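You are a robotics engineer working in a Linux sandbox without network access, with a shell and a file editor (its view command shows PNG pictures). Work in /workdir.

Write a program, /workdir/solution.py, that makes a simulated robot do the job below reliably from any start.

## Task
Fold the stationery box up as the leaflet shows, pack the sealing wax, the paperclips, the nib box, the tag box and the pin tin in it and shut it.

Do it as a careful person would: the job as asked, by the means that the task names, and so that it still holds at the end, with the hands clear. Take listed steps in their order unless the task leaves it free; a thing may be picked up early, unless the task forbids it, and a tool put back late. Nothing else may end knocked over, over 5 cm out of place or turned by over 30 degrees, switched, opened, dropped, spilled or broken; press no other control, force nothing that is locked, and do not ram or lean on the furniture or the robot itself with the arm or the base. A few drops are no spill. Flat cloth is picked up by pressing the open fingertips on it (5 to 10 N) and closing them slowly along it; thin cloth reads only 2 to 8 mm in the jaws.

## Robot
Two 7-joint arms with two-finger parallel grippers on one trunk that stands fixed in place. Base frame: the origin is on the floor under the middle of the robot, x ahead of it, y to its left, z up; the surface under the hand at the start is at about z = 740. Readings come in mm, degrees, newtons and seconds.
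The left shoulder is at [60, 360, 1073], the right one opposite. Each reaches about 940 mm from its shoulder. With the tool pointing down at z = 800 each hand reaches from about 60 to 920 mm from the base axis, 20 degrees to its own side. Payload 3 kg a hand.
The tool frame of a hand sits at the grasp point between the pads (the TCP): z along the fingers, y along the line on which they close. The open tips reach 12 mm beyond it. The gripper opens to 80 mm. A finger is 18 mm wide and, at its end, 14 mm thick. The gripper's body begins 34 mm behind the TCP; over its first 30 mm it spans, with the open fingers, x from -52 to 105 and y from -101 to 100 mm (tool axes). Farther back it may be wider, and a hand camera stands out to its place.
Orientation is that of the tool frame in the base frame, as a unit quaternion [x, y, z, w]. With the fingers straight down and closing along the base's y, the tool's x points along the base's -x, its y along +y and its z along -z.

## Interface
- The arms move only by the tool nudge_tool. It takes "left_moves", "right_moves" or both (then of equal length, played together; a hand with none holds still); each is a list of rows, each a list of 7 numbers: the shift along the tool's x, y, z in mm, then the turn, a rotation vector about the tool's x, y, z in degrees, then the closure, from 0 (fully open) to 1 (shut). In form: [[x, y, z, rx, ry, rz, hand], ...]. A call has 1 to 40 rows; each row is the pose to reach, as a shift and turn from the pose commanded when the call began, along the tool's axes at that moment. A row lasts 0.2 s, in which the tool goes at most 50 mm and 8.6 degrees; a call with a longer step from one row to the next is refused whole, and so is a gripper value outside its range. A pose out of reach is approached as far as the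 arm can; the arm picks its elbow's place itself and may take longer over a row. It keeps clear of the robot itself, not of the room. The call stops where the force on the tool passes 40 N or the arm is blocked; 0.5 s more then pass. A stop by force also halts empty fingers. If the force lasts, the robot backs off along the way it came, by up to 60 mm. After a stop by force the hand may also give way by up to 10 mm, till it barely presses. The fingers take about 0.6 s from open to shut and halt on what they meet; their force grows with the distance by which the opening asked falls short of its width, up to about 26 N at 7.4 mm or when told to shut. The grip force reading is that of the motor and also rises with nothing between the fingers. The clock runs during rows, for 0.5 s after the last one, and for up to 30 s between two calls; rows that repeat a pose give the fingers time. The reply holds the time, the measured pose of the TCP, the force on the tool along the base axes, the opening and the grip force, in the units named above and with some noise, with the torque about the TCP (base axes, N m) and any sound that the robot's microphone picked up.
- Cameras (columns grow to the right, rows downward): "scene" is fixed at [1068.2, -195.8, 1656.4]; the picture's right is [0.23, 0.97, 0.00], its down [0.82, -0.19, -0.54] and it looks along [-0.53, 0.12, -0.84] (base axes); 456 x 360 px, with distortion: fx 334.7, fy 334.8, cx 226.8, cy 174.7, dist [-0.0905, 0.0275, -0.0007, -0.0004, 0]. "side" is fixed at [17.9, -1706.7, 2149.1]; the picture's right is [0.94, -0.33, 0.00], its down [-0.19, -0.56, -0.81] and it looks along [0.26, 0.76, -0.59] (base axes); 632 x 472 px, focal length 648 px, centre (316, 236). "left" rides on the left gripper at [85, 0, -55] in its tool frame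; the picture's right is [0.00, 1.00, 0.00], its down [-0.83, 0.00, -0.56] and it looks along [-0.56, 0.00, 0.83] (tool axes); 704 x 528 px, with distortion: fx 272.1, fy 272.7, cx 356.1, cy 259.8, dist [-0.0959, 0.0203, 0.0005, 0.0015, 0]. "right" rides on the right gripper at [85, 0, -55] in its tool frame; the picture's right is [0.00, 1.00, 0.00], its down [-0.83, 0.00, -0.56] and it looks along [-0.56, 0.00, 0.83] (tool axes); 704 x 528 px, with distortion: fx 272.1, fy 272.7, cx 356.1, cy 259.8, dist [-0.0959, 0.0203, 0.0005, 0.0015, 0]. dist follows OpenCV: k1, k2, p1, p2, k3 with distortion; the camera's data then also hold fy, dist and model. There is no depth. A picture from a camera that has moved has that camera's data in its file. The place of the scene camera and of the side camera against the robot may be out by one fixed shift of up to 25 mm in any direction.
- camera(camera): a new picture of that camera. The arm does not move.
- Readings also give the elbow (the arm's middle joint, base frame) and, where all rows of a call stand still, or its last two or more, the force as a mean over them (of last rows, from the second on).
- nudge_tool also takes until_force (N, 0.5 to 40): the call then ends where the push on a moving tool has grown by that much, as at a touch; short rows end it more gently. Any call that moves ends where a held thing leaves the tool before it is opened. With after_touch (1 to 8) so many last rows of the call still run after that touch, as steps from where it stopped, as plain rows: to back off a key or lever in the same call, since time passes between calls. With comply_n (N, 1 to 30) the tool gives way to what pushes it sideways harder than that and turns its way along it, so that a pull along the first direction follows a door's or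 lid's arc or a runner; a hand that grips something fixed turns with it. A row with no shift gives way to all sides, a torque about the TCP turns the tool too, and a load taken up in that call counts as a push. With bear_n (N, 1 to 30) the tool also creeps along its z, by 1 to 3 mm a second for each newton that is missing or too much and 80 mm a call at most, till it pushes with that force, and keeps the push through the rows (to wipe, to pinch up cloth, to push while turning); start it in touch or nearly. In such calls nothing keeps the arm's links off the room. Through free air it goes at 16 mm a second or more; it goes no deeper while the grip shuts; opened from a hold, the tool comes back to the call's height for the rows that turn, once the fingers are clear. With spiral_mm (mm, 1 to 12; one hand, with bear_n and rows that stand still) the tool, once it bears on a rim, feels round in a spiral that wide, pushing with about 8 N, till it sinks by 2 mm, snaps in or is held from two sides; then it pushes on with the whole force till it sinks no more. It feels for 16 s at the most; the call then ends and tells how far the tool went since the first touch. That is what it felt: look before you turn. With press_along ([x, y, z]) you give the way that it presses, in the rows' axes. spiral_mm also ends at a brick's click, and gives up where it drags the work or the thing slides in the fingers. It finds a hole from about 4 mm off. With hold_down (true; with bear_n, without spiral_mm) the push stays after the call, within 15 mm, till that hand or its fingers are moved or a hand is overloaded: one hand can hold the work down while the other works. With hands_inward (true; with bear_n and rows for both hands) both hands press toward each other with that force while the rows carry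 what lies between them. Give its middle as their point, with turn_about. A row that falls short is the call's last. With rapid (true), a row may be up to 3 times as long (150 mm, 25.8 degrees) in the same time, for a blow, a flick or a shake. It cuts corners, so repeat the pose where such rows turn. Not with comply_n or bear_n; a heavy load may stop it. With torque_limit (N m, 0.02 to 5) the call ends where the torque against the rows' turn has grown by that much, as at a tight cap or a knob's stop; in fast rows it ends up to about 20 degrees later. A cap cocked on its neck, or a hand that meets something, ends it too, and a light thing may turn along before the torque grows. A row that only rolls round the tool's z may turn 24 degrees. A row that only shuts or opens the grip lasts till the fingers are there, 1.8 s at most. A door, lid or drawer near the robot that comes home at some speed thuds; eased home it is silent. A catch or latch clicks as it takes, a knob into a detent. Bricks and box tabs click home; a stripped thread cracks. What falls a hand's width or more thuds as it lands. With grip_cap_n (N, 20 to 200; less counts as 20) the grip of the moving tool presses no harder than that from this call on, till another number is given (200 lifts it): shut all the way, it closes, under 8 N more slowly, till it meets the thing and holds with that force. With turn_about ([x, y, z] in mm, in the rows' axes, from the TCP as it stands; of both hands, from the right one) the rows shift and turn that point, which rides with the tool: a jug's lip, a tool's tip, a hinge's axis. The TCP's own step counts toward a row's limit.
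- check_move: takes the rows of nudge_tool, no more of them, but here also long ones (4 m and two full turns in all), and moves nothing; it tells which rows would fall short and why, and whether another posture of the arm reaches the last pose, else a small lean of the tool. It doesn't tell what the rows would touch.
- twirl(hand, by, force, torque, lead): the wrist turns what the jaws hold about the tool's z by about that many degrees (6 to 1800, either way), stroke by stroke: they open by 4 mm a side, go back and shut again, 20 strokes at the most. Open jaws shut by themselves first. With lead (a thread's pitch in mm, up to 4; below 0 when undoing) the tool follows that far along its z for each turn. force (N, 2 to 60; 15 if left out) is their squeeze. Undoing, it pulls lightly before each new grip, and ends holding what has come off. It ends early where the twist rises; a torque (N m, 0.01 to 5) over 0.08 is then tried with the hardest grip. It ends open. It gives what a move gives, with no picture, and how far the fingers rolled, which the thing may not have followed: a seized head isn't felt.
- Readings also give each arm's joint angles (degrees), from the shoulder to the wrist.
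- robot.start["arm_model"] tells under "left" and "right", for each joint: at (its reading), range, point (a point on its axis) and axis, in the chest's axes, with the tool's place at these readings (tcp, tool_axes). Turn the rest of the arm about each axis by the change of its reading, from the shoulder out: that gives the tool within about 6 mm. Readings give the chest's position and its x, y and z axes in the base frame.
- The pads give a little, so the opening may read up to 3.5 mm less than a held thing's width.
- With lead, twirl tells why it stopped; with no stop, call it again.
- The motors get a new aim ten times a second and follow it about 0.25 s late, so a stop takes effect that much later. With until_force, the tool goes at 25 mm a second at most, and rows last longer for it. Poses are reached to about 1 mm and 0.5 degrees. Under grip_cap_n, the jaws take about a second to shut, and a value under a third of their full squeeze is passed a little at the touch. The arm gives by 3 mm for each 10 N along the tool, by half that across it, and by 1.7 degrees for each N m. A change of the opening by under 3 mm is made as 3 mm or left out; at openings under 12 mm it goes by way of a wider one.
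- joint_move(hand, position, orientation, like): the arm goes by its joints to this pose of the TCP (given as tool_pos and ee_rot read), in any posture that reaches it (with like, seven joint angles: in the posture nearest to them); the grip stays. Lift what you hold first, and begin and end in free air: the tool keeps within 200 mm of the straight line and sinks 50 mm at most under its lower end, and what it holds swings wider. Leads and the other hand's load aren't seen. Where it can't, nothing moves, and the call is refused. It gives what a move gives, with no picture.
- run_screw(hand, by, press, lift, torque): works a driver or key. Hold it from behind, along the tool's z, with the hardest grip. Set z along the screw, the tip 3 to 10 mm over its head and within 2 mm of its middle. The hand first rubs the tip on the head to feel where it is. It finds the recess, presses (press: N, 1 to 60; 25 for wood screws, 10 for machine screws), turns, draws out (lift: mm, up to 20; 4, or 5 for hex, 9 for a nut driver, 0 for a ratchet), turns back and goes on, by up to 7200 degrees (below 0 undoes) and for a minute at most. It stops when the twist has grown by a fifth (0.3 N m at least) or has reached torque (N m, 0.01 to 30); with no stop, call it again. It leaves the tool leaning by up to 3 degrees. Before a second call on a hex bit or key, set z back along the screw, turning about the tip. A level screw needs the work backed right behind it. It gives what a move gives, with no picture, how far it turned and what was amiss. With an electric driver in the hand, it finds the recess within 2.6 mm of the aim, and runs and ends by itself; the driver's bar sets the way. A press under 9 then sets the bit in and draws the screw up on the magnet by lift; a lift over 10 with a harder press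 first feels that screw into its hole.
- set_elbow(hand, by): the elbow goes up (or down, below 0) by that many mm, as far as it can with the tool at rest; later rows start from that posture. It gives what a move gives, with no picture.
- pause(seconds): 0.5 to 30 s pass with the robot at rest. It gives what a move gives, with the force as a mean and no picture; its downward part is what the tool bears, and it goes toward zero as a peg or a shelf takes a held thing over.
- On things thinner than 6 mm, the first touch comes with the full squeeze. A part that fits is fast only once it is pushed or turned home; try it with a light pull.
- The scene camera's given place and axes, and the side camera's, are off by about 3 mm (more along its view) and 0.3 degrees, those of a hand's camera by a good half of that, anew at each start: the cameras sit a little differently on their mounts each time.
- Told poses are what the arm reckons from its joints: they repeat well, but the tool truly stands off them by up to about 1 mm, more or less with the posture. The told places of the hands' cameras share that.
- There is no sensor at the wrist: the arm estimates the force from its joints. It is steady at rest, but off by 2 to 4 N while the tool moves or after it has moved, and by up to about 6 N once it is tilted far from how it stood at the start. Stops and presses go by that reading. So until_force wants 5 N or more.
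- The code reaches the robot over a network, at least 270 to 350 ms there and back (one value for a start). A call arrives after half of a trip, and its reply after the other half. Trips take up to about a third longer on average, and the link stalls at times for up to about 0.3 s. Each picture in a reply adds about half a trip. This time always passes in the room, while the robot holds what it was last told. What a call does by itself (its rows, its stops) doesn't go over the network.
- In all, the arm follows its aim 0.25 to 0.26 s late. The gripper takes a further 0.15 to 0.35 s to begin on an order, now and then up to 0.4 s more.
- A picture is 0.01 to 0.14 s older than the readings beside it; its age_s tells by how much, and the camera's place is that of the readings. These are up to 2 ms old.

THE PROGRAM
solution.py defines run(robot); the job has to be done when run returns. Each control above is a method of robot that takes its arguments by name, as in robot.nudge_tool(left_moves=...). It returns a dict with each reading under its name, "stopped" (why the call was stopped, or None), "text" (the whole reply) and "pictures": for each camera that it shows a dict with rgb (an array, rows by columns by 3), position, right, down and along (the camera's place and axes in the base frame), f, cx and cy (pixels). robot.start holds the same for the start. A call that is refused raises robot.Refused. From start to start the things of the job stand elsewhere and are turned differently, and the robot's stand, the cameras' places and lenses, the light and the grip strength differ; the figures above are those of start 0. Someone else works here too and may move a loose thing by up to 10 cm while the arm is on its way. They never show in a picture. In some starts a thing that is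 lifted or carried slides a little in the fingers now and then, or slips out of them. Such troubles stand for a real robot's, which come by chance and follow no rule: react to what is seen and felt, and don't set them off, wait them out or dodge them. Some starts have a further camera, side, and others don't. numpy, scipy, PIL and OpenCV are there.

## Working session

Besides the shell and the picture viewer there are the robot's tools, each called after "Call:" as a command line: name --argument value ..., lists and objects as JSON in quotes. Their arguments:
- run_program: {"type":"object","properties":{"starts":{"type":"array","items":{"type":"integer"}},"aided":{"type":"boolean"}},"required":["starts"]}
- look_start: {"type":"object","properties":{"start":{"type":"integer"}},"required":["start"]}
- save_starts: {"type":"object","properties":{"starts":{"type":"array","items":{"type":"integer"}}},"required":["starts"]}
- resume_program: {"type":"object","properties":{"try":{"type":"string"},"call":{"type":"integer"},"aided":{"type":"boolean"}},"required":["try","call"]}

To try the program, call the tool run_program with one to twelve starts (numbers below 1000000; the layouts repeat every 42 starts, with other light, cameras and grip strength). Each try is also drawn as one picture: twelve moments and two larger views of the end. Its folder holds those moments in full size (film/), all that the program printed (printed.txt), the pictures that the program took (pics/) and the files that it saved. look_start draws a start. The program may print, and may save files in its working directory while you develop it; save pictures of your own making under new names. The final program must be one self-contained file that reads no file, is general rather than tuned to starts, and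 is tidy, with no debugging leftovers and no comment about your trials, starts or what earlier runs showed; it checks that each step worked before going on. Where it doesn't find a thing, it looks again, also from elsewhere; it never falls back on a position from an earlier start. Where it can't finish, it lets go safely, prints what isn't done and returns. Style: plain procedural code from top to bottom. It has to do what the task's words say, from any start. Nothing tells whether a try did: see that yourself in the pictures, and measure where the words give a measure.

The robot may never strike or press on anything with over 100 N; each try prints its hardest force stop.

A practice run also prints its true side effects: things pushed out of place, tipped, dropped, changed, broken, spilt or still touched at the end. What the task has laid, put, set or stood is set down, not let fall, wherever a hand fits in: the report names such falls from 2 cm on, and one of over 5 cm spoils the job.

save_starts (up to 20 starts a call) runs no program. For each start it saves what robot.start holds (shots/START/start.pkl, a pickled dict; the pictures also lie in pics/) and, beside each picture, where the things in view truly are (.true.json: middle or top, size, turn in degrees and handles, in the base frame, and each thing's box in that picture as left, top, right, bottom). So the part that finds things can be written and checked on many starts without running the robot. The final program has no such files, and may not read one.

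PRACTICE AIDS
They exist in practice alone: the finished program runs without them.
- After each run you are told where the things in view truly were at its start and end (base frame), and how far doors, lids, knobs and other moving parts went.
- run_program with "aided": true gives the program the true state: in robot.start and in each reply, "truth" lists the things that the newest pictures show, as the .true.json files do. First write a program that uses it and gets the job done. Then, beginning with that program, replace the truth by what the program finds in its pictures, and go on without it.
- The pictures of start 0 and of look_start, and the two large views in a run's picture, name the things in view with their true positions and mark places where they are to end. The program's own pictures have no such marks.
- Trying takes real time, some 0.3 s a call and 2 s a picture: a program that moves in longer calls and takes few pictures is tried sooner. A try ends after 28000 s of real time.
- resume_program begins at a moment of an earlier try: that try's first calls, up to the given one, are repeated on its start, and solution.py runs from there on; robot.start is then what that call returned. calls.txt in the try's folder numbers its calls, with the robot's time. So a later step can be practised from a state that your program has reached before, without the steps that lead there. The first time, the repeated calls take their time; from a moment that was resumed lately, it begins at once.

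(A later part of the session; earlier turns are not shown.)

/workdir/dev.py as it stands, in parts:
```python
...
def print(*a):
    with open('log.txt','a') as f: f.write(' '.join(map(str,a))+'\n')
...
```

```bash
cd /workdir; ./build.py final; cp solution.py solution_108.py; wc -l solution.py; grep -n "open(\|pickle\|truth\|import " solution.py; cat m_drop.py
```

```text
1592 solution.py
12:from collections import namedtuple
13:from contextlib import suppress
14:from functools import partial
15:from itertools import product
16:from types import SimpleNamespace
18:import cv2
19:import numpy as np
20:from scipy import ndimage
21:from scipy.spatial import ConvexHull
22:from scipy.spatial.transform import Rotation
import random
D.drop=None; D.dropped=set()
@wrap('poses_along')
def _(g,hand,path,step):
    p=g(hand,path,step)
    if D.drop and step==36 and hand==D.drop[0]:
        near=[k for k,q in enumerate(p) if abs(in_box(q.position)[0])<130 and -120<in_box(q.position)[1]<250]
        k=max(near[int(D.drop[1]*len(near))]-2,0); w=measured(hand).width+10
        print('   ~ DROP at',in_box(p[min(k+2,len(p)-1)].position))
        p=p[:k]+[q._replace(width=w) for q in p[k:]+p[-1:]*3]+p[-1:]*8
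    return p
@wrap('pack')
def _(g,hand,name,*a):
    D.drop=None
    if name not in D.dropped:
        D.dropped.add(name); r=random.Random(int(job.box['x']*1000)+len(D.dropped))
        if r.random()<.8: D.drop=hand,r.random()*.95
    try: return g(hand,name,*a)
    finally: D.drop=None
```

```bash
cd /workdir; cat src/20_vision.py
```

```text
# ------------------------------------------------------------------ vision

NEAREST = 10
BOX_STEPS = {'x': 8, 'y': 8, 'yaw': 3}
FLAT_STEPS = {'x': 6, 'y': 6, 'yaw': 14}
TUMBLED_STEPS = {**FLAT_STEPS, 'z': 6, 'pitch': 14, 'bank': 14}
FINE_SCALES = 1, 0.5, 0.25, 0.1
CELL = 5
GRID = np.stack(np.meshgrid(np.arange(250., 1100, CELL), np.arange(-750., 950, CELL), TABLE,
                            indexing='ij'), -1)[:, :, 0]


def table_tint(tint):
    """The commonest colour among the teal pixels."""
    teal = tint[(tint[:, 0] < -0.1) & (tint[:, 1] > tint[:, 0] + 0.03)]
    if len(teal) < 1000:
        raise Trouble('the table is not in view')
    middle = np.median(teal, 0)
    for _ in range(5):
        middle = np.median(teal[np.linalg.norm(teal - middle, axis=1) < 0.15], 0)
    return middle


def make_view(hand, picture, pose):
    """A hand camera's picture without distortion, sorted by colour relative to the table's."""
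    lens = np.array([[picture['f'], 0, picture['cx']],
                     [0, picture.get('fy', picture['f']), picture['cy']], [0, 0, 1]])
    rgb = cv2.undistort(np.asarray(picture['rgb'], np.float32), lens,
                        np.array(picture.get('dist', np.zeros(5)), float))
    view = SimpleNamespace(hand=hand, lens=lens, shape=rgb.shape[:2], position=vec(*picture['position']),
                           axes=np.array([picture[key] for key in ('right', 'down', 'along')], float))
    view.clear = cv2.dilate(silhouette(view, hand_solids(pose)[:3]), None, iterations=7) == 0

    logs = np.log(cv2.GaussianBlur(rgb, (0, 0), 1) + 4)
    tint = logs[..., [0, 2]] - logs[..., [1]]
    if hand not in job.table_tint:
        job.table_tint[hand] = table_tint(tint[view.clear])
    red, blue = np.moveaxis(tint - job.table_tint[hand], -1, 0)
    colours = {
        'table': np.hypot(red, blue) < 0.15,
        'box': (abs(red - 0.68) < 0.23) & (blue + 0.53 * red < 0.13) & (blue + 2 * red > 0.62),
        'sealing wax': (red > 0.85) & (abs(blue + 0.07 * red) < 0.14),
        'paperclips': (red < 0.25) & (blue < -0.17),
        'nib box': (red > 0.3) & (blue < -0.6) & (blue + 2 * red < 0.55),
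        'tag box': (red < 0.25) & (blue > 0.3),
        'pin tin': (red > 0.45) & (blue > 0.25),
    }
    colours['bare'] = (~np.any(list(colours.values()), axis=0) & (np.hypot(red, blue) > 0.26)
                       & ~ndimage.binary_dilation(colours['table'] | colours['box']))
    view.colours = {name: mask & view.clear for name, mask in colours.items()}
    balanced = (rgb + 4) / np.exp(np.insert(job.table_tint[hand], 1, 0))
    view.contrast = cv2.GaussianBlur(balanced, (0, 0), 0.7).std(axis=2)
    return view


def take_view(hand):
    return make_view(hand, job.robot.camera(camera=hand)['pictures'][hand], measured(hand))


def in_camera(view, points, state=None):
    """Base-frame points in a camera's axes. Keys (hand, 0..5) hold the error of its mount."""
    mount = [(state or {}).get((view.hand, k), job.mount.get((view.hand, k), 0.)) for k in range(6)]
    return ((points - view.position) @ view.axes.T - mount[:3]) @ turn(mount[3:], 0.1)


def pixels_of(view, seen):
    return seen[..., :2] / np.maximum(seen[..., 2:], NEAREST) * np.diag(view.lens)[:2] + view.lens[:2, 2]


def sample(image, pixels, order=0):
    return ndimage.map_coordinates(image, [pixels[..., 1], pixels[..., 0]], order=order)


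def fill(shape, outlines):
    mask = np.zeros(shape, np.uint8)
    for outline in outlines:
        cv2.fillConvexPoly(mask, cv2.convexHull(np.int32(np.round(outline * 16))), 1, shift=4)
    return mask


def parts_in_front(view, solids, state=None):
    """The solids' corners in the camera's axes, and for each solid the weights on them
    that give the corners of its part in front of the camera."""
    seen = in_camera(view, np.vstack(solids), state)
    depth, single, parts = seen[:, 2] - NEAREST, np.eye(len(seen)), []
    for own in np.split(np.arange(len(seen)), np.cumsum([len(solid) for solid in solids])[:-1]):
        front, behind = own[depth[own] > 0], own[depth[own] <= 0]
        cuts = [(depth[a] * single[b] - depth[b] * single[a]) / (depth[a] - depth[b])
                for a in front for b in behind]
        if len(front):
            parts.append(np.vstack([single[front], *cuts]))
    return seen, parts


def silhouette(view, solids, state=None):
    seen, parts = parts_in_front(view, solids, state) if solids else (None, [])
    return fill(view.shape, [pixels_of(view, part @ seen) for part in parts])


def box_evidence(view):
    """1 where the picture surely shows card, -1 where it surely shows the table."""
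    card, table = (cv2.erode(np.float32(view.colours[name]), None) for name in ('box', 'table'))
    return card - table


def others_than(name):
    return [solids_of(neighbour, state)[0] for neighbour, state in job.things.items()
            if neighbour != name]


def obstacles_to(name):
    """The other things, the panels that stand up and the leaflet's stand."""
    return [ConvexHull(solid) for solid in others_than(name) + solids_of('box', job.box)
            if solid[:, 2].max() > TABLE + 9] + job.stands


def thing_evidence(view, name, point):
    """How much each pixel speaks for a thing near the point; nothing where the box hides it."""
    screens = [solid for solid in solids_of('box', job.box)
               if np.prod((np.array([view.position, point]) - solid[0]) @ (solid[1] - solid[0])) < 0]
    bare = view.colours['bare']
    return np.float32(np.select(*zip(
        (silhouette(view, screens) > 0, 0),
        (view.colours[name], 1),
        (bare & (silhouette(view, others_than(name)) > 0), 0.1),
        (bare, 0.7),
        (view.colours['box'] | view.colours['table'], -1),
        (np.any(list(view.colours.values()), axis=0), -0.3))))


def overlap(views, evidence, name, state):
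    solids = solids_of(name, state)
    masks = [silhouette(view, solids) for view in views]
    return sum(cv2.mean(image, mask)[0] * cv2.countNonZero(mask)
               for image, mask in zip(evidence, masks))


def climb(score, guesses, steps, scales=(1, 0.5, 0.25)):
    """The state with the highest score that steps from any of the guesses lead to."""
    summits = []
    for state in guesses:
        best = score(state)
        for scale in scales:
            for _ in range(25):
                before = best
                for key, step in steps.items():
                    for change in (scale * step, -scale * step):
                        trial = {**state, key: state[key] + change}
                        value = score(trial)
                        if value > best + 2:
                            best, state = value, trial
                if best == before:
                    break
        summits.append(state)
    return max(summits, key=score)


def edge_matches(view, state, reach):
    """Points of the box's silhouette, each with the way to the nearest edge in the picture.

    Returns their weights on the panels' corners, their normals and the ways in pixels.
    """
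    solids = solids_of('box', state)
    seen, parts = parts_in_front(view, solids, state)
    weights, normals = [np.zeros((0, len(seen)))], [np.zeros((0, 2))]
    for part in parts:
        outline, depths = pixels_of(view, part @ seen), part @ seen[:, 2]
        hull = cv2.convexHull(np.float32(outline), returnPoints=False).ravel()
        for a, b in zip(hull, np.roll(hull, -1)):
            along = outline[b] - outline[a]
            shares = np.linspace(0, 1, int(np.linalg.norm(along) / 3) + 2)[1:-1, None]
            shares = shares[sample(view.clear.view(np.uint8), outline[a] + shares * along) > 0]
            rows = (1 - shares) / depths[a] * part[a] + shares / depths[b] * part[b]
            weights.append(rows / rows.sum(axis=1, keepdims=True))
            normals.append(np.tile(unit(vec(along[1], -along[0]) + 1e-9), (len(rows), 1)))
    weights, normals = np.vstack(weights), np.vstack(normals)
    points = pixels_of(view, weights @ seen)
    offsets = np.arange(-reach - 4, reach + 4.1, 0.5)
    lines = points[:, None] + offsets[:, None] * normals[:, None]
    card, table = (sample(view.colours[name].view(np.uint8), lines) for name in ('box', 'table'))
    fall = np.maximum(-np.gradient(sample(view.contrast, lines, 1), axis=1), 0)
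    strength = fall * np.roll(card, 5, 1) * np.roll(table, -7, 1) * (abs(offsets) <= reach)
    peak = offsets[np.argmax(strength / (reach + abs(offsets)), axis=1)]
    window = fall ** 2 * (abs(offsets - peak[:, None]) <= 1.5) + 1e-9
    ways = window @ offsets / window.sum(axis=1)
    covered = sample(silhouette(view, solids, state), points + 3 * normals)
    keep = (strength.max(axis=1) > 0.2) & (covered == 0)
    return weights[keep], normals[keep], ways[keep]


def along_normals(views, matches, state):
    corners = np.vstack(solids_of('box', state))
    return np.concatenate([
        (pixels_of(view, weights @ in_camera(view, corners, state)) * normals).sum(axis=1)
        for view, (weights, normals, _) in zip(views, matches)])


def fit_edges(views, state, spreads):
    """Fits the keys of spreads to the box's edges in the views; also tells how many points agree."""
    start, stiffness = state, 1 / np.array(list(spreads.values()), float) ** 2
    for reach in (8, 5, 3, 3):
        matches = [edge_matches(view, state, reach) for view in views]
        ways = np.concatenate([match[2] for match in matches])
        here = along_normals(views, matches, state)
        slopes = np.column_stack([
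            10 * (along_normals(views, matches, {**state, key: state[key] + 0.1}) - here)
            for key in spreads])
        gone = np.array([state[key] - start[key] for key in spreads])
        change = np.zeros(len(spreads))
        for _ in range(5):
            trusted = slopes.T / (1 + ((ways - slopes @ change) * 4 / reach) ** 2)
            change = np.linalg.solve(trusted @ slopes + np.diag(stiffness),
                                     trusted @ ways - stiffness * gone)
        state = {**state, **{key: state[key] + step for key, step in zip(spreads, change)}}
    return state, int((abs(ways - slopes @ change) < 1.5).sum())


def from_above(views, colour=None, height=0):
    """The cells of GRID at which some view shows the colour, or anything, at that height."""
    return np.any([sample(view.colours.get(colour, view.clear).view(np.uint8),
                          pixels_of(view, in_camera(view, GRID + height * UP)))
                   for view in views], axis=0)


def footprint(solids):
    cells = [((solid - GRID[0, 0]) / CELL)[:, 1::-1] for solid in solids]
    return fill(GRID.shape[:2], cells) > 0


def distance_to(cells):
    return CELL * ndimage.distance_transform_edt(~cells) if cells.any() else np.full(cells.shape, 1e3)


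def at_points(chart, points):
    """The values that a chart over GRID has under the points."""
    cells = (points - GRID[0, 0])[:, :2].T / CELL
    return ndimage.map_coordinates(chart, cells, order=1, mode='nearest')


def patches(cells):
    """The connected parts of the cells, largest first."""
    labels, _ = ndimage.label(cells)
    return [labels == k + 1 for k in np.argsort(-np.bincount(labels.ravel())[1:])[:6]]


def find_blank(views):
    """Finds the flat blank, and on its outline how the cameras sit on their mounts."""
    card = patches(ndimage.binary_opening(from_above(views, 'box'), iterations=4))
    if not card or card[0].sum() * CELL ** 2 < 60000:
        raise Trouble('the blank is not in view')
    points = GRID[card[0]]
    long_axis = np.linalg.eigh(np.cov(points.T))[1][:, -1]
    guesses = []
    for to_lid in (long_axis, -long_axis):
        x, y, _ = points.mean(axis=0) - 60 * to_lid
        guesses.append({'x': x, 'y': y, 'yaw': np.degrees(np.arctan2(-to_lid[0], to_lid[1]))})
    covering = partial(overlap, views, [box_evidence(view) for view in views], 'box')
    mount = {(hand, k): 0. for hand in SIDE_OF for k in range(6)}
    state, agreeing = fit_edges(views, {**climb(covering, guesses, BOX_STEPS), **mount},
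                                {**dict.fromkeys(BOX_STEPS, 20), **dict.fromkeys(mount, 0.5)})
    if agreeing < 500:
        raise Trouble('the outline of the blank is unclear')
    job.mount = {key: state.pop(key) for key in mount}
    job.box = state


def wedge_on(base):
    """The hull of a stand on these points whose board leans away from the robot."""
    heights = np.minimum(2 * (base[:, 0] - base[:, 0].min()) + 10, 330)
    points = np.vstack([base, base + np.outer(heights, UP)])
    return ConvexHull(points[ConvexHull(points).vertices])


def find_table(views):
    """Charts how far each cell is from the table's edge and from what stands on the table."""
    bare, blank = from_above(views, 'table'), distance_to(footprint(solids_of('box', job.box))) < 12
    flat = patches(ndimage.binary_opening(bare | blank, iterations=2))[0]
    top = footprint([GRID[ndimage.binary_opening(flat & bare)]])
    covered = top & from_above(views) & ~flat
    job.to_edge = distance_to(~top) - distance_to(top)
    job.to_obstacle = distance_to(ndimage.binary_propagation(
        distance_to(~covered) > 55, mask=ndimage.binary_opening(covered, iterations=4)))
    job.stands = [wedge_on(GRID[patch]) for patch in patches(job.to_obstacle <= 15)]


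def fit_thing(views, name, guesses, tumbled=False):
    """The state, near one of the guesses, in which the views show the thing; else None.

    If it may have tumbled, it is also tried on top of another thing, on its edge and aslant.
    """
    def propped(trial):
        sunk = solids_of(name, guesses[0])[0][:, 2].min() - solids_of(name, trial)[0][:, 2].min()
        return {**trial, 'z': trial['z'] + max(sunk, 0)}

    def covering(trial):
        return overlap(views, evidence, name, propped(trial))

    evidence = [thing_evidence(view, name, frame_of(guesses[0])[0]) for view in views]
    state = climb(covering, guesses, FLAT_STEPS, FINE_SCALES)
    if tumbled:
        stacked = {**state, 'z': state['z'] + 19}
        on_edge = [{**state, 'bank': 90, 'yaw': yaw} for yaw in (0, 60, 120)]
        aslant = [{**stacked, 'pitch': pitch, 'bank': bank}
                  for pitch in (-45, 0, 45) for bank in (-60, 0, 60)]
        for rivals, steps in (([stacked, *on_edge], FLAT_STEPS), (aslant, TUMBLED_STEPS)):
            rival = propped(climb(covering, rivals, steps, FINE_SCALES))
            crowded = room_between(solids_of(name, state), obstacles_to(name)) < -4
            state = rival if crowded or covering(rival) > 1.07 * covering(state) else state
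    least = 0.5 if name == 'pin tin' else 0.9
    coloured = overlap(views, [np.float32(image > least) for image in evidence], name, state)
    visible = overlap(views, [np.float32(image != 0) for image in evidence], name, state)
    return state if coloured > 0.15 * visible + 10 else None


def find_thing(views, name, tumbled):
    """Where the thing lies, or None. A tin that has turned over shows only bare metal."""
    length, width, tall = THINGS[name]
    cells, free = length * width / CELL ** 2, (job.to_edge > 0) & (job.to_obstacle > 0)
    coloured = ndimage.binary_closing(from_above(views, name, tall) & free, iterations=2)
    spots = [patch for patch in patches(coloured)[:3] if patch.sum() > 0.12 * cells]
    if name == 'pin tin' and name in job.things:
        bare = ndimage.binary_opening(from_above(views, 'bare', tall), np.ones((5, 5)))
        enclosed = bare & ~ndimage.binary_propagation(~free, mask=bare)
        spots += [patch for patch in patches(enclosed) if patch.sum() < 2.5 * cells]
    for patch in spots:
        x, y, _ = GRID[patch].mean(axis=0)
        z = tall / 2 + CARD * (footprint(solids_of('box', job.box))[patch].mean() > 0.5)
        state = fit_thing(views, name, [{'x': x, 'y': y, 'z': z, 'yaw': yaw} for yaw in (0, 60, 120)],
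                          tumbled)
        if state:
            return state
    return None


def find_things(views, names, tumbled=False):
    """Notes where those of the things lie that the views show; returns the others."""
    found = {name: find_thing(views, name, tumbled) for name in names}
    job.things.update({name: state for name, state in found.items() if state})
    return [name for name in names if not found[name]]


def measure_box(views, expected=None):
    """Fits the box's place, and the angles of the back wall and of the panels that have moved.

    A panel keeps its expected angle unless the silhouette speaks against that.
    """
    evidence = [box_evidence(view) for view in views]
    expected = expected or ({'back': job.box['back']} if 'back' in job.box else {})

    def score(state):
        surprise = sum(abs(state[panel] - angle) for panel, angle in expected.items())
        return overlap(views, evidence, 'box', state) - 3 * surprise

    guesses = [{**job.box, **{panel: part * angle for panel, angle in expected.items()}}
               for part in ((1, 0.6, 0.1) if expected else (1,))]
    panels = dict.fromkeys(expected, 12)
    spreads = {**dict.fromkeys(guesses[0], 1), **dict.fromkeys(BOX_STEPS, 5)}
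    state, agreeing = max((fit_edges(views, climb(score, guesses, steps), spreads)
                           for steps in (panels, {**BOX_STEPS, **panels})), key=lambda fit: fit[1])
    if agreeing < 60:
        raise Trouble('the outline of the box is unclear')
    job.box = {**job.box, **{key: state[key] for key in (*BOX_STEPS, *panels)}}


def look(expected=None):
    """Measures the box with both cameras and returns their views."""
    views = [take_view(hand) for hand in SIDE_OF]
    measure_box(views, expected)
    return views
```

```bash
cd /workdir; cmp solution.py solution_108.py && echo same; wc -l solution.py; python -c "import ast;ast.parse(open('solution.py').read());print('ok')"; grep -n -E "open\(|truth|pickle|np\.load|imread|imwrite" solution.py
```

```text
same
1592 solution.py
ok
```

Call:
run_program --starts '[312,314,316,318,319,323,324,326,329,330,332,333]' --aided false

```text
start 312: the program ran to its end; ended at 1062 s after 458 calls; force stops 0; side effects: none; picture: runs/109_start312/film.png
truly, at the start (base frame, mm): stationery box middle [619.0, 37.0, 741.0], turned 3.0 degrees; sealing wax middle [617.0, -224.0, 749.0], turned -154.0 degrees; stationery box inside top [619.0, 39.0, 743.0], turned 3.0 degrees; paperclips middle [648.0, -340.0, 750.0], turned -80.0 degrees; nib box middle [524.0, 446.0, 749.0], turned 13.0 degrees; tag box middle [733.0, 451.0, 749.0], turned -102.0 degrees; pin tin middle [735.0, -327.0, 750.0], turned 68.0 degrees; stationery box lid middle [607.0, 243.0, 741.0], turned to 0.0 degrees (shut 90.0, open 0.0); stationery box left lid wing middle [496.0, 240.0, 741.0], turned to 0.0 degrees (shut 90.0, open 0.0); stationery box inner wall middle [629.0, -122.0, 741.0], turned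 to 0.0 degrees (shut 90.0, open 0.0); stationery box back wall middle [613.0, 143.0, 741.0], turned to -0.0 degrees (shut 90.0, open 0.0); stationery box wall top middle [627.0, -96.0, 741.0], turned to -0.0 degrees (shut 90.0, open 0.0); stationery box left back ear middle [493.0, 135.0, 741.0], turned to 0.0 degrees (shut 90.0, open 0.0); stationery box lid flap middle [601.0, 339.0, 741.0], turned to 0.0 degrees (shut 90.0, open 0.0); stationery box front wall middle [625.0, -68.0, 741.0], turned to -0.0 degrees (shut 90.0, open 0.0); stationery box right front ear middle [746.0, -63.0, 741.0], turned to -0.0 degrees (shut 90.0, open 0.0)
truly, at the end (base frame, mm): stationery box middle [582.0, -69.0, 741.0], turned 1.0 degrees; sealing wax middle [543.0, -70.0, 752.0], turned 180.0 degrees; stationery box inside top [582.0, -67.0, 743.0], turned 1.0 degrees; paperclips middle [548.0, -25.0, 753.0], turned 1.0 degrees; nib box middle [548.0, -113.0, 752.0], turned 1.0 degrees; tag box middle [631.0, -77.0, 752.0], turned 0.0 degrees; pin tin middle [624.0, -27.0, 753.0], turned 119.0 degrees; stationery box wall top middle [583.0, -147.0, 790.0], turned to 80.1 degrees (shut 90.0, open 0.0); stationery box left front ear middle [516.0, -148.0, 765.0], turned to 89.6 degrees (shut 90.0, open 0.0); stationery box front wall middle [583.0, -151.0, 766.0], turned to 89.5 degrees (shut 90.0, open 0.0); stationery box inner wall middle [583.0, -144.0, 767.0], turned to 98.9 degrees (shut 90.0, open 0.0); stationery box lid flap middle [583.0, -139.0, 763.0], turned to 85.3 degrees (shut 90.0, open 0.0); stationery box right front ear middle [651.0, -147.0, 766.0], turned to 89.6 degrees (shut 90.0, open 0.0); stationery box lid middle [582.0, -62.0, 786.0], turned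 to 94.5 degrees (shut 90.0, open 0.0); stationery box left side middle [486.0, -70.0, 766.0], turned to 90.1 degrees (shut 90.0, open 0.0); stationery box left lid wing middle [490.0, -65.0, 768.0], turned to 89.7 degrees (shut 90.0, open 0.0)
truly, parts that move: stationery box lid turns from 90 (shut) to 0 (open) degrees: 0 at the start, 0 to 94.5 on the way, 94.5 at the end; stationery box left lid wing turns from 90 (shut) to 0 (open) degrees: 0 at the start, 0 to 158.9 on the way, 89.7 at the end; stationery box inner wall turns from 90 (shut) to 0 (open) degrees: 0 at the start, 0 to 109.5 on the way, 98.9 at the end; stationery box back wall turns from 90 (shut) to 0 (open) degrees: -0 at the start, -0.1 to 89.8 on the way, 88 at the end; stationery box wall top turns from 90 (shut) to 0 (open) degrees: -0 at the start, -0.1 to 97.6 on the way, 80.1 at the end; stationery box left back ear turns from 90 (shut) to 0 (open) degrees: 0 at the start, -29.5 to 145.8 on the way, 85.9 at the end; stationery box lid flap turns from 90 (shut) to 0 (open) degrees: 0 at the start, 0 to 135 on the way, 85.3 at the end; stationery box front wall turns from 90 (shut) to 0 (open) degrees: -0 at the start, -0 to 90.5 on the way, 89.5 at the end
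The box is folded, packed and shut.

start 314: the program ran to its end; ended at 1153 s after 498 calls; force stops 0; side effects: none; picture: runs/109_start314/film.png
truly, at the start (base frame, mm): stationery box middle [588.0, 119.0, 741.0], turned -8.0 degrees; sealing wax middle [558.0, -202.0, 749.0], turned 161.0 degrees; stationery box inside top [589.0, 121.0, 743.0], turned -8.0 degrees; paperclips middle [617.0, -339.0, 750.0], turned -11.0 degrees; nib box middle [595.0, 571.0, 749.0], turned 131.0 degrees; tag box middle [511.0, 514.0, 749.0], turned 69.0 degrees; pin tin middle [504.0, -121.0, 750.0], turned -39.0 degrees; stationery box right front ear middle [693.0, -4.0, 741.0], turned to -0.0 degrees (shut 90.0, open 0.0); stationery box inner wall middle [566.0, -39.0, 741.0], turned to 0.0 degrees (shut 90.0, open 0.0); stationery box wall top middle [570.0, -13.0, 741.0], turned to -0.0 degrees (shut 90.0, open 0.0); leaflet middle [882.0, 48.0, 873.0], turned -101.0 degrees; stationery box front wall middle [574.0, 14.0, 741.0], turned to -0.0 degrees (shut 90.0, open 0.0); stationery box left back ear middle [484.0, 240.0, 741.0], turned to 0.0 degrees (shut 90.0, open 0.0); stationery box left lid wing middle [508.0, 342.0, 741.0], turned to 0.0 degrees (shut 90.0, open 0.0); stationery box right side middle [708.0, 102.0, 741.0], turned to 0.0 degrees (shut 90.0, open 0.0); stationery box left side middle [469.0, 136.0, 741.0], turned to 0.0 degrees (shut 90.0, open 0.0)
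truly, at the end (base frame, mm): stationery box middle [552.0, -72.0, 741.0], turned -2.0 degrees; sealing wax middle [514.0, -71.0, 752.0], turned 177.0 degrees; stationery box inside top [552.0, -70.0, 743.0], turned -2.0 degrees; paperclips middle [520.0, -27.0, 753.0], turned -3.0 degrees; nib box middle [515.0, -113.0, 752.0], turned -2.0 degrees; tag box middle [600.0, -81.0, 752.0], turned 178.0 degrees; pin tin middle [597.0, -32.0, 753.0], turned 9.0 degrees; stationery box wall top middle [550.0, -150.0, 790.0], turned to 79.9 degrees (shut 90.0, open 0.0); stationery box front wall middle [549.0, -153.0, 766.0], turned to 89.5 degrees (shut 90.0, open 0.0); stationery box inner wall middle [550.0, -146.0, 767.0], turned to 99.1 degrees (shut 90.0, open 0.0); stationery box lid flap middle [550.0, -142.0, 769.0], turned to 86.7 degrees (shut 90.0, open 0.0); stationery box left front ear middle [482.0, -147.0, 766.0], turned to 89.6 degrees (shut 90.0, open 0.0); stationery box right front ear middle [617.0, -152.0, 766.0], turned to 89.6 degrees (shut 90.0, open 0.0); stationery box lid middle [553.0, -64.0, 789.0], turned to 93.0 degrees (shut 90.0, open 0.0); stationery box left lid wing middle [460.0, -64.0, 770.0], turned to 89.8 degrees (shut 90.0, open 0.0); stationery box left side middle [456.0, -68.0, 766.0], turned to 89.8 degrees (shut 90.0, open 0.0)
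truly, parts that move: stationery box right front ear turns from 90 (shut) to 0 (open) degrees: -0 at the start, -42.4 to 149.9 on the way, 89.6 at the end; stationery box inner wall turns from 90 (shut) to 0 (open) degrees: 0 at the start, 0 to 110.5 on the way, 99.1 at the end; stationery box wall top turns from 90 (shut) to 0 (open) degrees: -0 at the start, -0.1 to 97.4 on the way, 79.9 at the end; stationery box front wall turns from 90 (shut) to 0 (open) degrees: -0 at the start, -0 to 90.5 on the way, 89.5 at the end; stationery box left back ear turns from 90 (shut) to 0 (open) degrees: 0 at the start, -31.9 to 144 on the way, 85.6 at the end; stationery box left lid wing turns from 90 (shut) to 0 (open) degrees: 0 at the start, 0 to 157.6 on the way, 89.8 at the end; stationery box right side turns from 90 (shut) to 0 (open) degrees: 0 at the start, 0 to 150.4 on the way, 89.7 at the end; stationery box left side turns from 90 (shut) to 0 (open) degrees: 0 at the start, 0 to 147.6 on the way, 89.8 at the end
A step broke off: the sealing wax has moved.
The box is folded, packed and shut.

start 316: the program ran to its end; ended at 1232 s after 525 calls; force stops 0; side effects: none; picture: runs/109_start316/film.png
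truly, at the start (base frame, mm): stationery box middle [700.0, -35.0, 741.0], turned -12.0 degrees; sealing wax middle [564.0, -255.0, 749.0], turned 148.0 degrees; stationery box inside top [700.0, -33.0, 743.0], turned -12.0 degrees; paperclips middle [721.0, -416.0, 750.0], turned -105.0 degrees; nib box middle [564.0, 213.0, 749.0], turned -131.0 degrees; tag box middle [637.0, 330.0, 749.0], turned -32.0 degrees; pin tin middle [539.0, -340.0, 750.0], turned -161.0 degrees; stationery box inner wall middle [666.0, -191.0, 741.0], turned to 0.0 degrees (shut 90.0, open 0.0); stationery box wall top middle [672.0, -165.0, 741.0], turned to -0.0 degrees (shut 90.0, open 0.0); stationery box left front ear middle [559.0, -114.0, 741.0], turned to -0.0 degrees (shut 90.0, open 0.0); stationery box front wall middle [678.0, -138.0, 741.0], turned to -0.0 degrees (shut 90.0, open 0.0); stationery box left back ear middle [604.0, 93.0, 741.0], turned to 0.0 degrees (shut 90.0, open 0.0); stationery box left side middle [582.0, -9.0, 741.0], turned to 0.0 degrees (shut 90.0, open 0.0); stationery box left lid wing middle [636.0, 193.0, 741.0], turned to 0.0 degrees (shut 90.0, open 0.0); stationery box right front ear middle [795.0, -165.0, 741.0], turned to -0.0 degrees (shut 90.0, open 0.0); stationery box back wall middle [722.0, 69.0, 741.0], turned to -0.0 degrees (shut 90.0, open 0.0)
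truly, at the end (base frame, mm): stationery box middle [646.0, -69.0, 741.0], turned -5.0 degrees; sealing wax middle [607.0, -67.0, 752.0], turned 175.0 degrees; nib box middle [607.0, -110.0, 752.0], turned 175.0 degrees; tag box middle [690.0, -81.0, 752.0], turned -5.0 degrees; pin tin middle [690.0, -31.0, 753.0], turned -126.0 degrees; stationery box wall top middle [639.0, -148.0, 790.0], turned to 80.1 degrees (shut 90.0, open 0.0); stationery box left front ear middle [572.0, -142.0, 766.0], turned to 89.6 degrees (shut 90.0, open 0.0); stationery box lid flap middle [640.0, -139.0, 773.0], turned to 88.0 degrees (shut 90.0, open 0.0); stationery box front wall middle [639.0, -151.0, 766.0], turned to 89.5 degrees (shut 90.0, open 0.0); stationery box inner wall middle [640.0, -144.0, 767.0], turned to 98.9 degrees (shut 90.0, open 0.0); stationery box left lid wing middle [554.0, -58.0, 773.0], turned to 89.3 degrees (shut 90.0, open 0.0); stationery box lid middle [646.0, -62.0, 791.0], turned to 91.4 degrees (shut 90.0, open 0.0); stationery box left side middle [549.0, -62.0, 766.0], turned to 89.9 degrees (shut 90.0, open 0.0); stationery box right front ear middle [707.0, -153.0, 766.0], turned to 89.6 degrees (shut 90.0, open 0.0); stationery box left back ear middle [583.0, 14.0, 766.0], turned to 89.4 degrees (shut 90.0, open 0.0); stationery box right lid wing middle [737.0, -73.0, 773.0], turned to 93.0 degrees (shut 90.0, open 0.0)
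truly, parts that move: stationery box inner wall turns from 90 (shut) to 0 (open) degrees: 0 at the start, 0 to 110.9 on the way, 98.9 at the end; stationery box wall top turns from 90 (shut) to 0 (open) degrees: -0 at the start, -0.1 to 97.8 on the way, 80.1 at the end; stationery box left front ear turns from 90 (shut) to 0 (open) degrees: -0 at the start, -27.2 to 147.9 on the way, 89.6 at the end; stationery box front wall turns from 90 (shut) to 0 (open) degrees: -0 at the start, -0 to 90.5 on the way, 89.5 at the end; stationery box left back ear turns from 90 (shut) to 0 (open) degrees: 0 at the start, -32.5 to 146.5 on the way, 89.4 at the end; stationery box left side turns from 90 (shut) to 0 (open) degrees: 0 at the start, 0 to 147.7 on the way, 89.9 at the end; stationery box left lid wing turns from 90 (shut) to 0 (open) degrees: 0 at the start, 0 to 157.2 on the way, 89.3 at the end; stationery box right front ear turns from 90 (shut) to 0 (open) degrees: -0 at the start, -36.4 to 148.2 on the way, 89.6 at the end
The box is folded, packed and shut.

start 318: the program ran to its end; ended at 1137 s after 491 calls; force stops 0; side effects: none; picture: runs/109_start318/film.png
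truly, at the start (base frame, mm): stationery box middle [620.0, 1.0, 741.0], turned 14.0 degrees; sealing wax middle [431.0, -139.0, 749.0], turned 83.0 degrees; stationery box inside top [620.0, 3.0, 743.0], turned 14.0 degrees; paperclips middle [617.0, -250.0, 750.0], turned -91.0 degrees; nib box middle [501.0, 370.0, 749.0], turned 124.0 degrees; tag box middle [483.0, 559.0, 749.0], turned 3.0 degrees; pin tin middle [478.0, -370.0, 750.0], turned 47.0 degrees; stationery box left front ear middle [528.0, -131.0, 741.0], turned to -0.0 degrees (shut 90.0, open 0.0); stationery box left side middle [503.0, -27.0, 741.0], turned to 0.0 degrees (shut 90.0, open 0.0); stationery box wall top middle [651.0, -128.0, 741.0], turned to -0.0 degrees (shut 90.0, open 0.0); stationery box inner wall middle [657.0, -154.0, 741.0], turned to 0.0 degrees (shut 90.0, open 0.0); stationery box front wall middle [645.0, -102.0, 741.0], turned to -0.0 degrees (shut 90.0, open 0.0); stationery box lid middle [572.0, 202.0, 741.0], turned to 0.0 degrees (shut 90.0, open 0.0); stationery box lid flap middle [549.0, 295.0, 741.0], turned to 0.0 degrees (shut 90.0, open 0.0); stationery box right lid wing middle [679.0, 231.0, 741.0], turned to 0.0 degrees (shut 90.0, open 0.0); stationery box left lid wing middle [464.0, 179.0, 741.0], turned to 0.0 degrees (shut 90.0, open 0.0)
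truly, at the end (base frame, mm): stationery box middle [580.0, -69.0, 741.0], turned 1.0 degrees; sealing wax middle [542.0, -68.0, 752.0], turned 1.0 degrees; paperclips middle [545.0, -22.0, 753.0], turned 0.0 degrees; tag box middle [627.0, -76.0, 752.0], turned 1.0 degrees; pin tin middle [623.0, -27.0, 753.0], turned 134.0 degrees; stationery box wall top middle [581.0, -147.0, 790.0], turned to 79.8 degrees (shut 90.0, open 0.0); stationery box lid flap middle [581.0, -139.0, 772.0], turned to 87.6 degrees (shut 90.0, open 0.0); stationery box left front ear middle [514.0, -148.0, 766.0], turned to 89.6 degrees (shut 90.0, open 0.0); stationery box front wall middle [581.0, -150.0, 766.0], turned to 89.5 degrees (shut 90.0, open 0.0); stationery box inner wall middle [581.0, -143.0, 767.0], turned to 99.2 degrees (shut 90.0, open 0.0); stationery box right front ear middle [649.0, -146.0, 766.0], turned to 89.6 degrees (shut 90.0, open 0.0); stationery box lid middle [580.0, -61.0, 790.0], turned to 91.9 degrees (shut 90.0, open 0.0); stationery box left lid wing middle [488.0, -66.0, 772.0], turned to 90.1 degrees (shut 90.0, open 0.0); stationery box left side middle [483.0, -70.0, 766.0], turned to 89.9 degrees (shut 90.0, open 0.0); stationery box right lid wing middle [671.0, -63.0, 772.0], turned to 93.5 degrees (shut 90.0, open 0.0); stationery box right side middle [677.0, -67.0, 766.0], turned to 89.4 degrees (shut 90.0, open 0.0)
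truly, parts that move: stationery box left front ear turns from 90 (shut) to 0 (open) degrees: -0 at the start, -25.4 to 146.3 on the way, 89.6 at the end; stationery box left side turns from 90 (shut) to 0 (open) degrees: 0 at the start, 0 to 147 on the way, 89.9 at the end; stationery box wall top turns from 90 (shut) to 0 (open) degrees: -0 at the start, -0.1 to 98.5 on the way, 79.8 at the end; stationery box inner wall turns from 90 (shut) to 0 (open) degrees: 0 at the start, -0.3 to 110.7 on the way, 99.2 at the end; stationery box front wall turns from 90 (shut) to 0 (open) degrees: -0 at the start, -0 to 90.5 on the way, 89.5 at the end; stationery box lid turns from 90 (shut) to 0 (open) degrees: 0 at the start, 0 to 92 on the way, 91.9 at the end; stationery box lid flap turns from 90 (shut) to 0 (open) degrees: 0 at the start, 0 to 133.2 on the way, 87.6 at the end; stationery box right lid wing turns from 90 (shut) to 0 (open) degrees: 0 at the start, 0 to 158.9 on the way, 93.5 at the end
A step broke off: stopped in row 14 (right hand): the held thing left the tool; the commanded pose is now the measured one.
A step broke off: stopped in row 4 (right hand): the held thing left the tool; the commanded pose is now the measured one.
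The box is folded, packed and shut.

start 319: the program ran to its end; ended at 1148 s after 494 calls; force stops 0; side effects: none; picture: runs/109_start319/film.png
truly, at the start (base frame, mm): stationery box middle [541.0, 148.0, 741.0], turned 5.0 degrees; sealing wax middle [625.0, -132.0, 749.0], turned -56.0 degrees; stationery box inside top [541.0, 150.0, 743.0], turned 5.0 degrees; paperclips middle [703.0, -286.0, 750.0], turned -117.0 degrees; nib box middle [446.0, 524.0, 749.0], turned 113.0 degrees; tag box middle [540.0, 549.0, 749.0], turned -67.0 degrees; pin tin middle [515.0, -235.0, 750.0], turned -106.0 degrees; stationery box left lid wing middle [413.0, 347.0, 741.0], turned to 0.0 degrees (shut 90.0, open 0.0); stationery box lid middle [523.0, 354.0, 741.0], turned to 0.0 degrees (shut 90.0, open 0.0); stationery box left back ear middle [412.0, 243.0, 741.0], turned to 0.0 degrees (shut 90.0, open 0.0); stationery box back wall middle [532.0, 254.0, 741.0], turned to -0.0 degrees (shut 90.0, open 0.0); stationery box lid flap middle [515.0, 450.0, 741.0], turned to 0.0 degrees (shut 90.0, open 0.0); stationery box inner wall middle [555.0, -11.0, 741.0], turned to 0.0 degrees (shut 90.0, open 0.0); stationery box wall top middle [553.0, 16.0, 741.0], turned to -0.0 degrees (shut 90.0, open 0.0); stationery box left side middle [421.0, 138.0, 741.0], turned to 0.0 degrees (shut 90.0, open 0.0); stationery box right lid wing middle [633.0, 367.0, 741.0], turned to 0.0 degrees (shut 90.0, open 0.0)
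truly, at the end (base frame, mm): stationery box middle [579.0, -68.0, 741.0], turned 2.0 degrees; sealing wax middle [540.0, -70.0, 752.0], turned -179.0 degrees; stationery box inside top [579.0, -66.0, 743.0], turned 2.0 degrees; paperclips middle [545.0, -27.0, 753.0], turned 2.0 degrees; nib box middle [544.0, -113.0, 752.0], turned 2.0 degrees; pin tin middle [620.0, -26.0, 753.0], turned -64.0 degrees; stationery box wall top middle [582.0, -147.0, 790.0], turned to 79.5 degrees (shut 90.0, open 0.0); stationery box left front ear middle [514.0, -148.0, 765.0], turned to 89.6 degrees (shut 90.0, open 0.0); stationery box front wall middle [582.0, -150.0, 766.0], turned to 89.5 degrees (shut 90.0, open 0.0); stationery box inner wall middle [581.0, -143.0, 767.0], turned to 99.5 degrees (shut 90.0, open 0.0); stationery box lid flap middle [581.0, -139.0, 763.0], turned to 87.1 degrees (shut 90.0, open 0.0); stationery box right front ear middle [649.0, -145.0, 766.0], turned to 89.6 degrees (shut 90.0, open 0.0); stationery box lid middle [579.0, -63.0, 786.0], turned to 93.0 degrees (shut 90.0, open 0.0); stationery box left lid wing middle [487.0, -68.0, 768.0], turned to 89.7 degrees (shut 90.0, open 0.0); stationery box left side middle [483.0, -71.0, 766.0], turned to 90.1 degrees (shut 90.0, open 0.0); stationery box right lid wing middle [670.0, -62.0, 768.0], turned to 93.3 degrees (shut 90.0, open 0.0)
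truly, parts that move: stationery box left lid wing turns from 90 (shut) to 0 (open) degrees: 0 at the start, 0 to 157.4 on the way, 89.7 at the end; stationery box lid turns from 90 (shut) to 0 (open) degrees: 0 at the start, 0 to 93 on the way, 93 at the end; stationery box left back ear turns from 90 (shut) to 0 (open) degrees: 0 at the start, -33.5 to 146.1 on the way, 85.9 at the end; stationery box back wall turns from 90 (shut) to 0 (open) degrees: -0 at the start, -0.1 to 90.6 on the way, 89.4 at the end; stationery box lid flap turns from 90 (shut) to 0 (open) degrees: 0 at the start, 0 to 134.7 on the way, 87.1 at the end; stationery box inner wall turns from 90 (shut) to 0 (open) degrees: 0 at the start, 0 to 112.4 on the way, 99.5 at the end; stationery box wall top turns from 90 (shut) to 0 (open) degrees: -0 at the start, -0.1 to 96.4 on the way, 79.5 at the end; stationery box left side turns from 90 (shut) to 0 (open) degrees: 0 at the start, 0 to 147.9 on the way, 90.1 at the end
The box is folded, packed and shut.

start 323: the program ran to its end; ended at 1080 s after 462 calls; force stops 0; side effects: none; picture: runs/109_start323/film.png
truly, at the start (base frame, mm): stationery box middle [607.0, -90.0, 741.0], turned -9.0 degrees; sealing wax middle [749.0, -362.0, 749.0], turned 68.0 degrees; stationery box inside top [607.0, -88.0, 743.0], turned -9.0 degrees; paperclips middle [524.0, -328.0, 750.0], turned 24.0 degrees; nib box middle [508.0, 362.0, 749.0], turned 179.0 degrees; tag box middle [502.0, 266.0, 749.0], turned 155.0 degrees; pin tin middle [504.0, -442.0, 750.0], turned -170.0 degrees; stationery box left lid wing middle [532.0, 135.0, 741.0], turned to 0.0 degrees (shut 90.0, open 0.0); stationery box left back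 ear middle [505.0, 34.0, 741.0], turned to 0.0 degrees (shut 90.0, open 0.0); stationery box inner wall middle [580.0, -247.0, 741.0], turned to 0.0 degrees (shut 90.0, open 0.0); stationery box lid middle [641.0, 114.0, 741.0], turned to 0.0 degrees (shut 90.0, open 0.0); stationery box back wall middle [624.0, 15.0, 741.0], turned to -0.0 degrees (shut 90.0, open 0.0); stationery box wall top middle [585.0, -221.0, 741.0], turned to -0.0 degrees (shut 90.0, open 0.0); stationery box left side middle [488.0, -70.0, 741.0], turned to 0.0 degrees (shut 90.0, open 0.0); stationery box front wall middle [589.0, -194.0, 741.0], turned to -0.0 degrees (shut 90.0, open 0.0); stationery box lid flap middle [656.0, 209.0, 741.0], turned to 0.0 degrees (shut 90.0, open 0.0)
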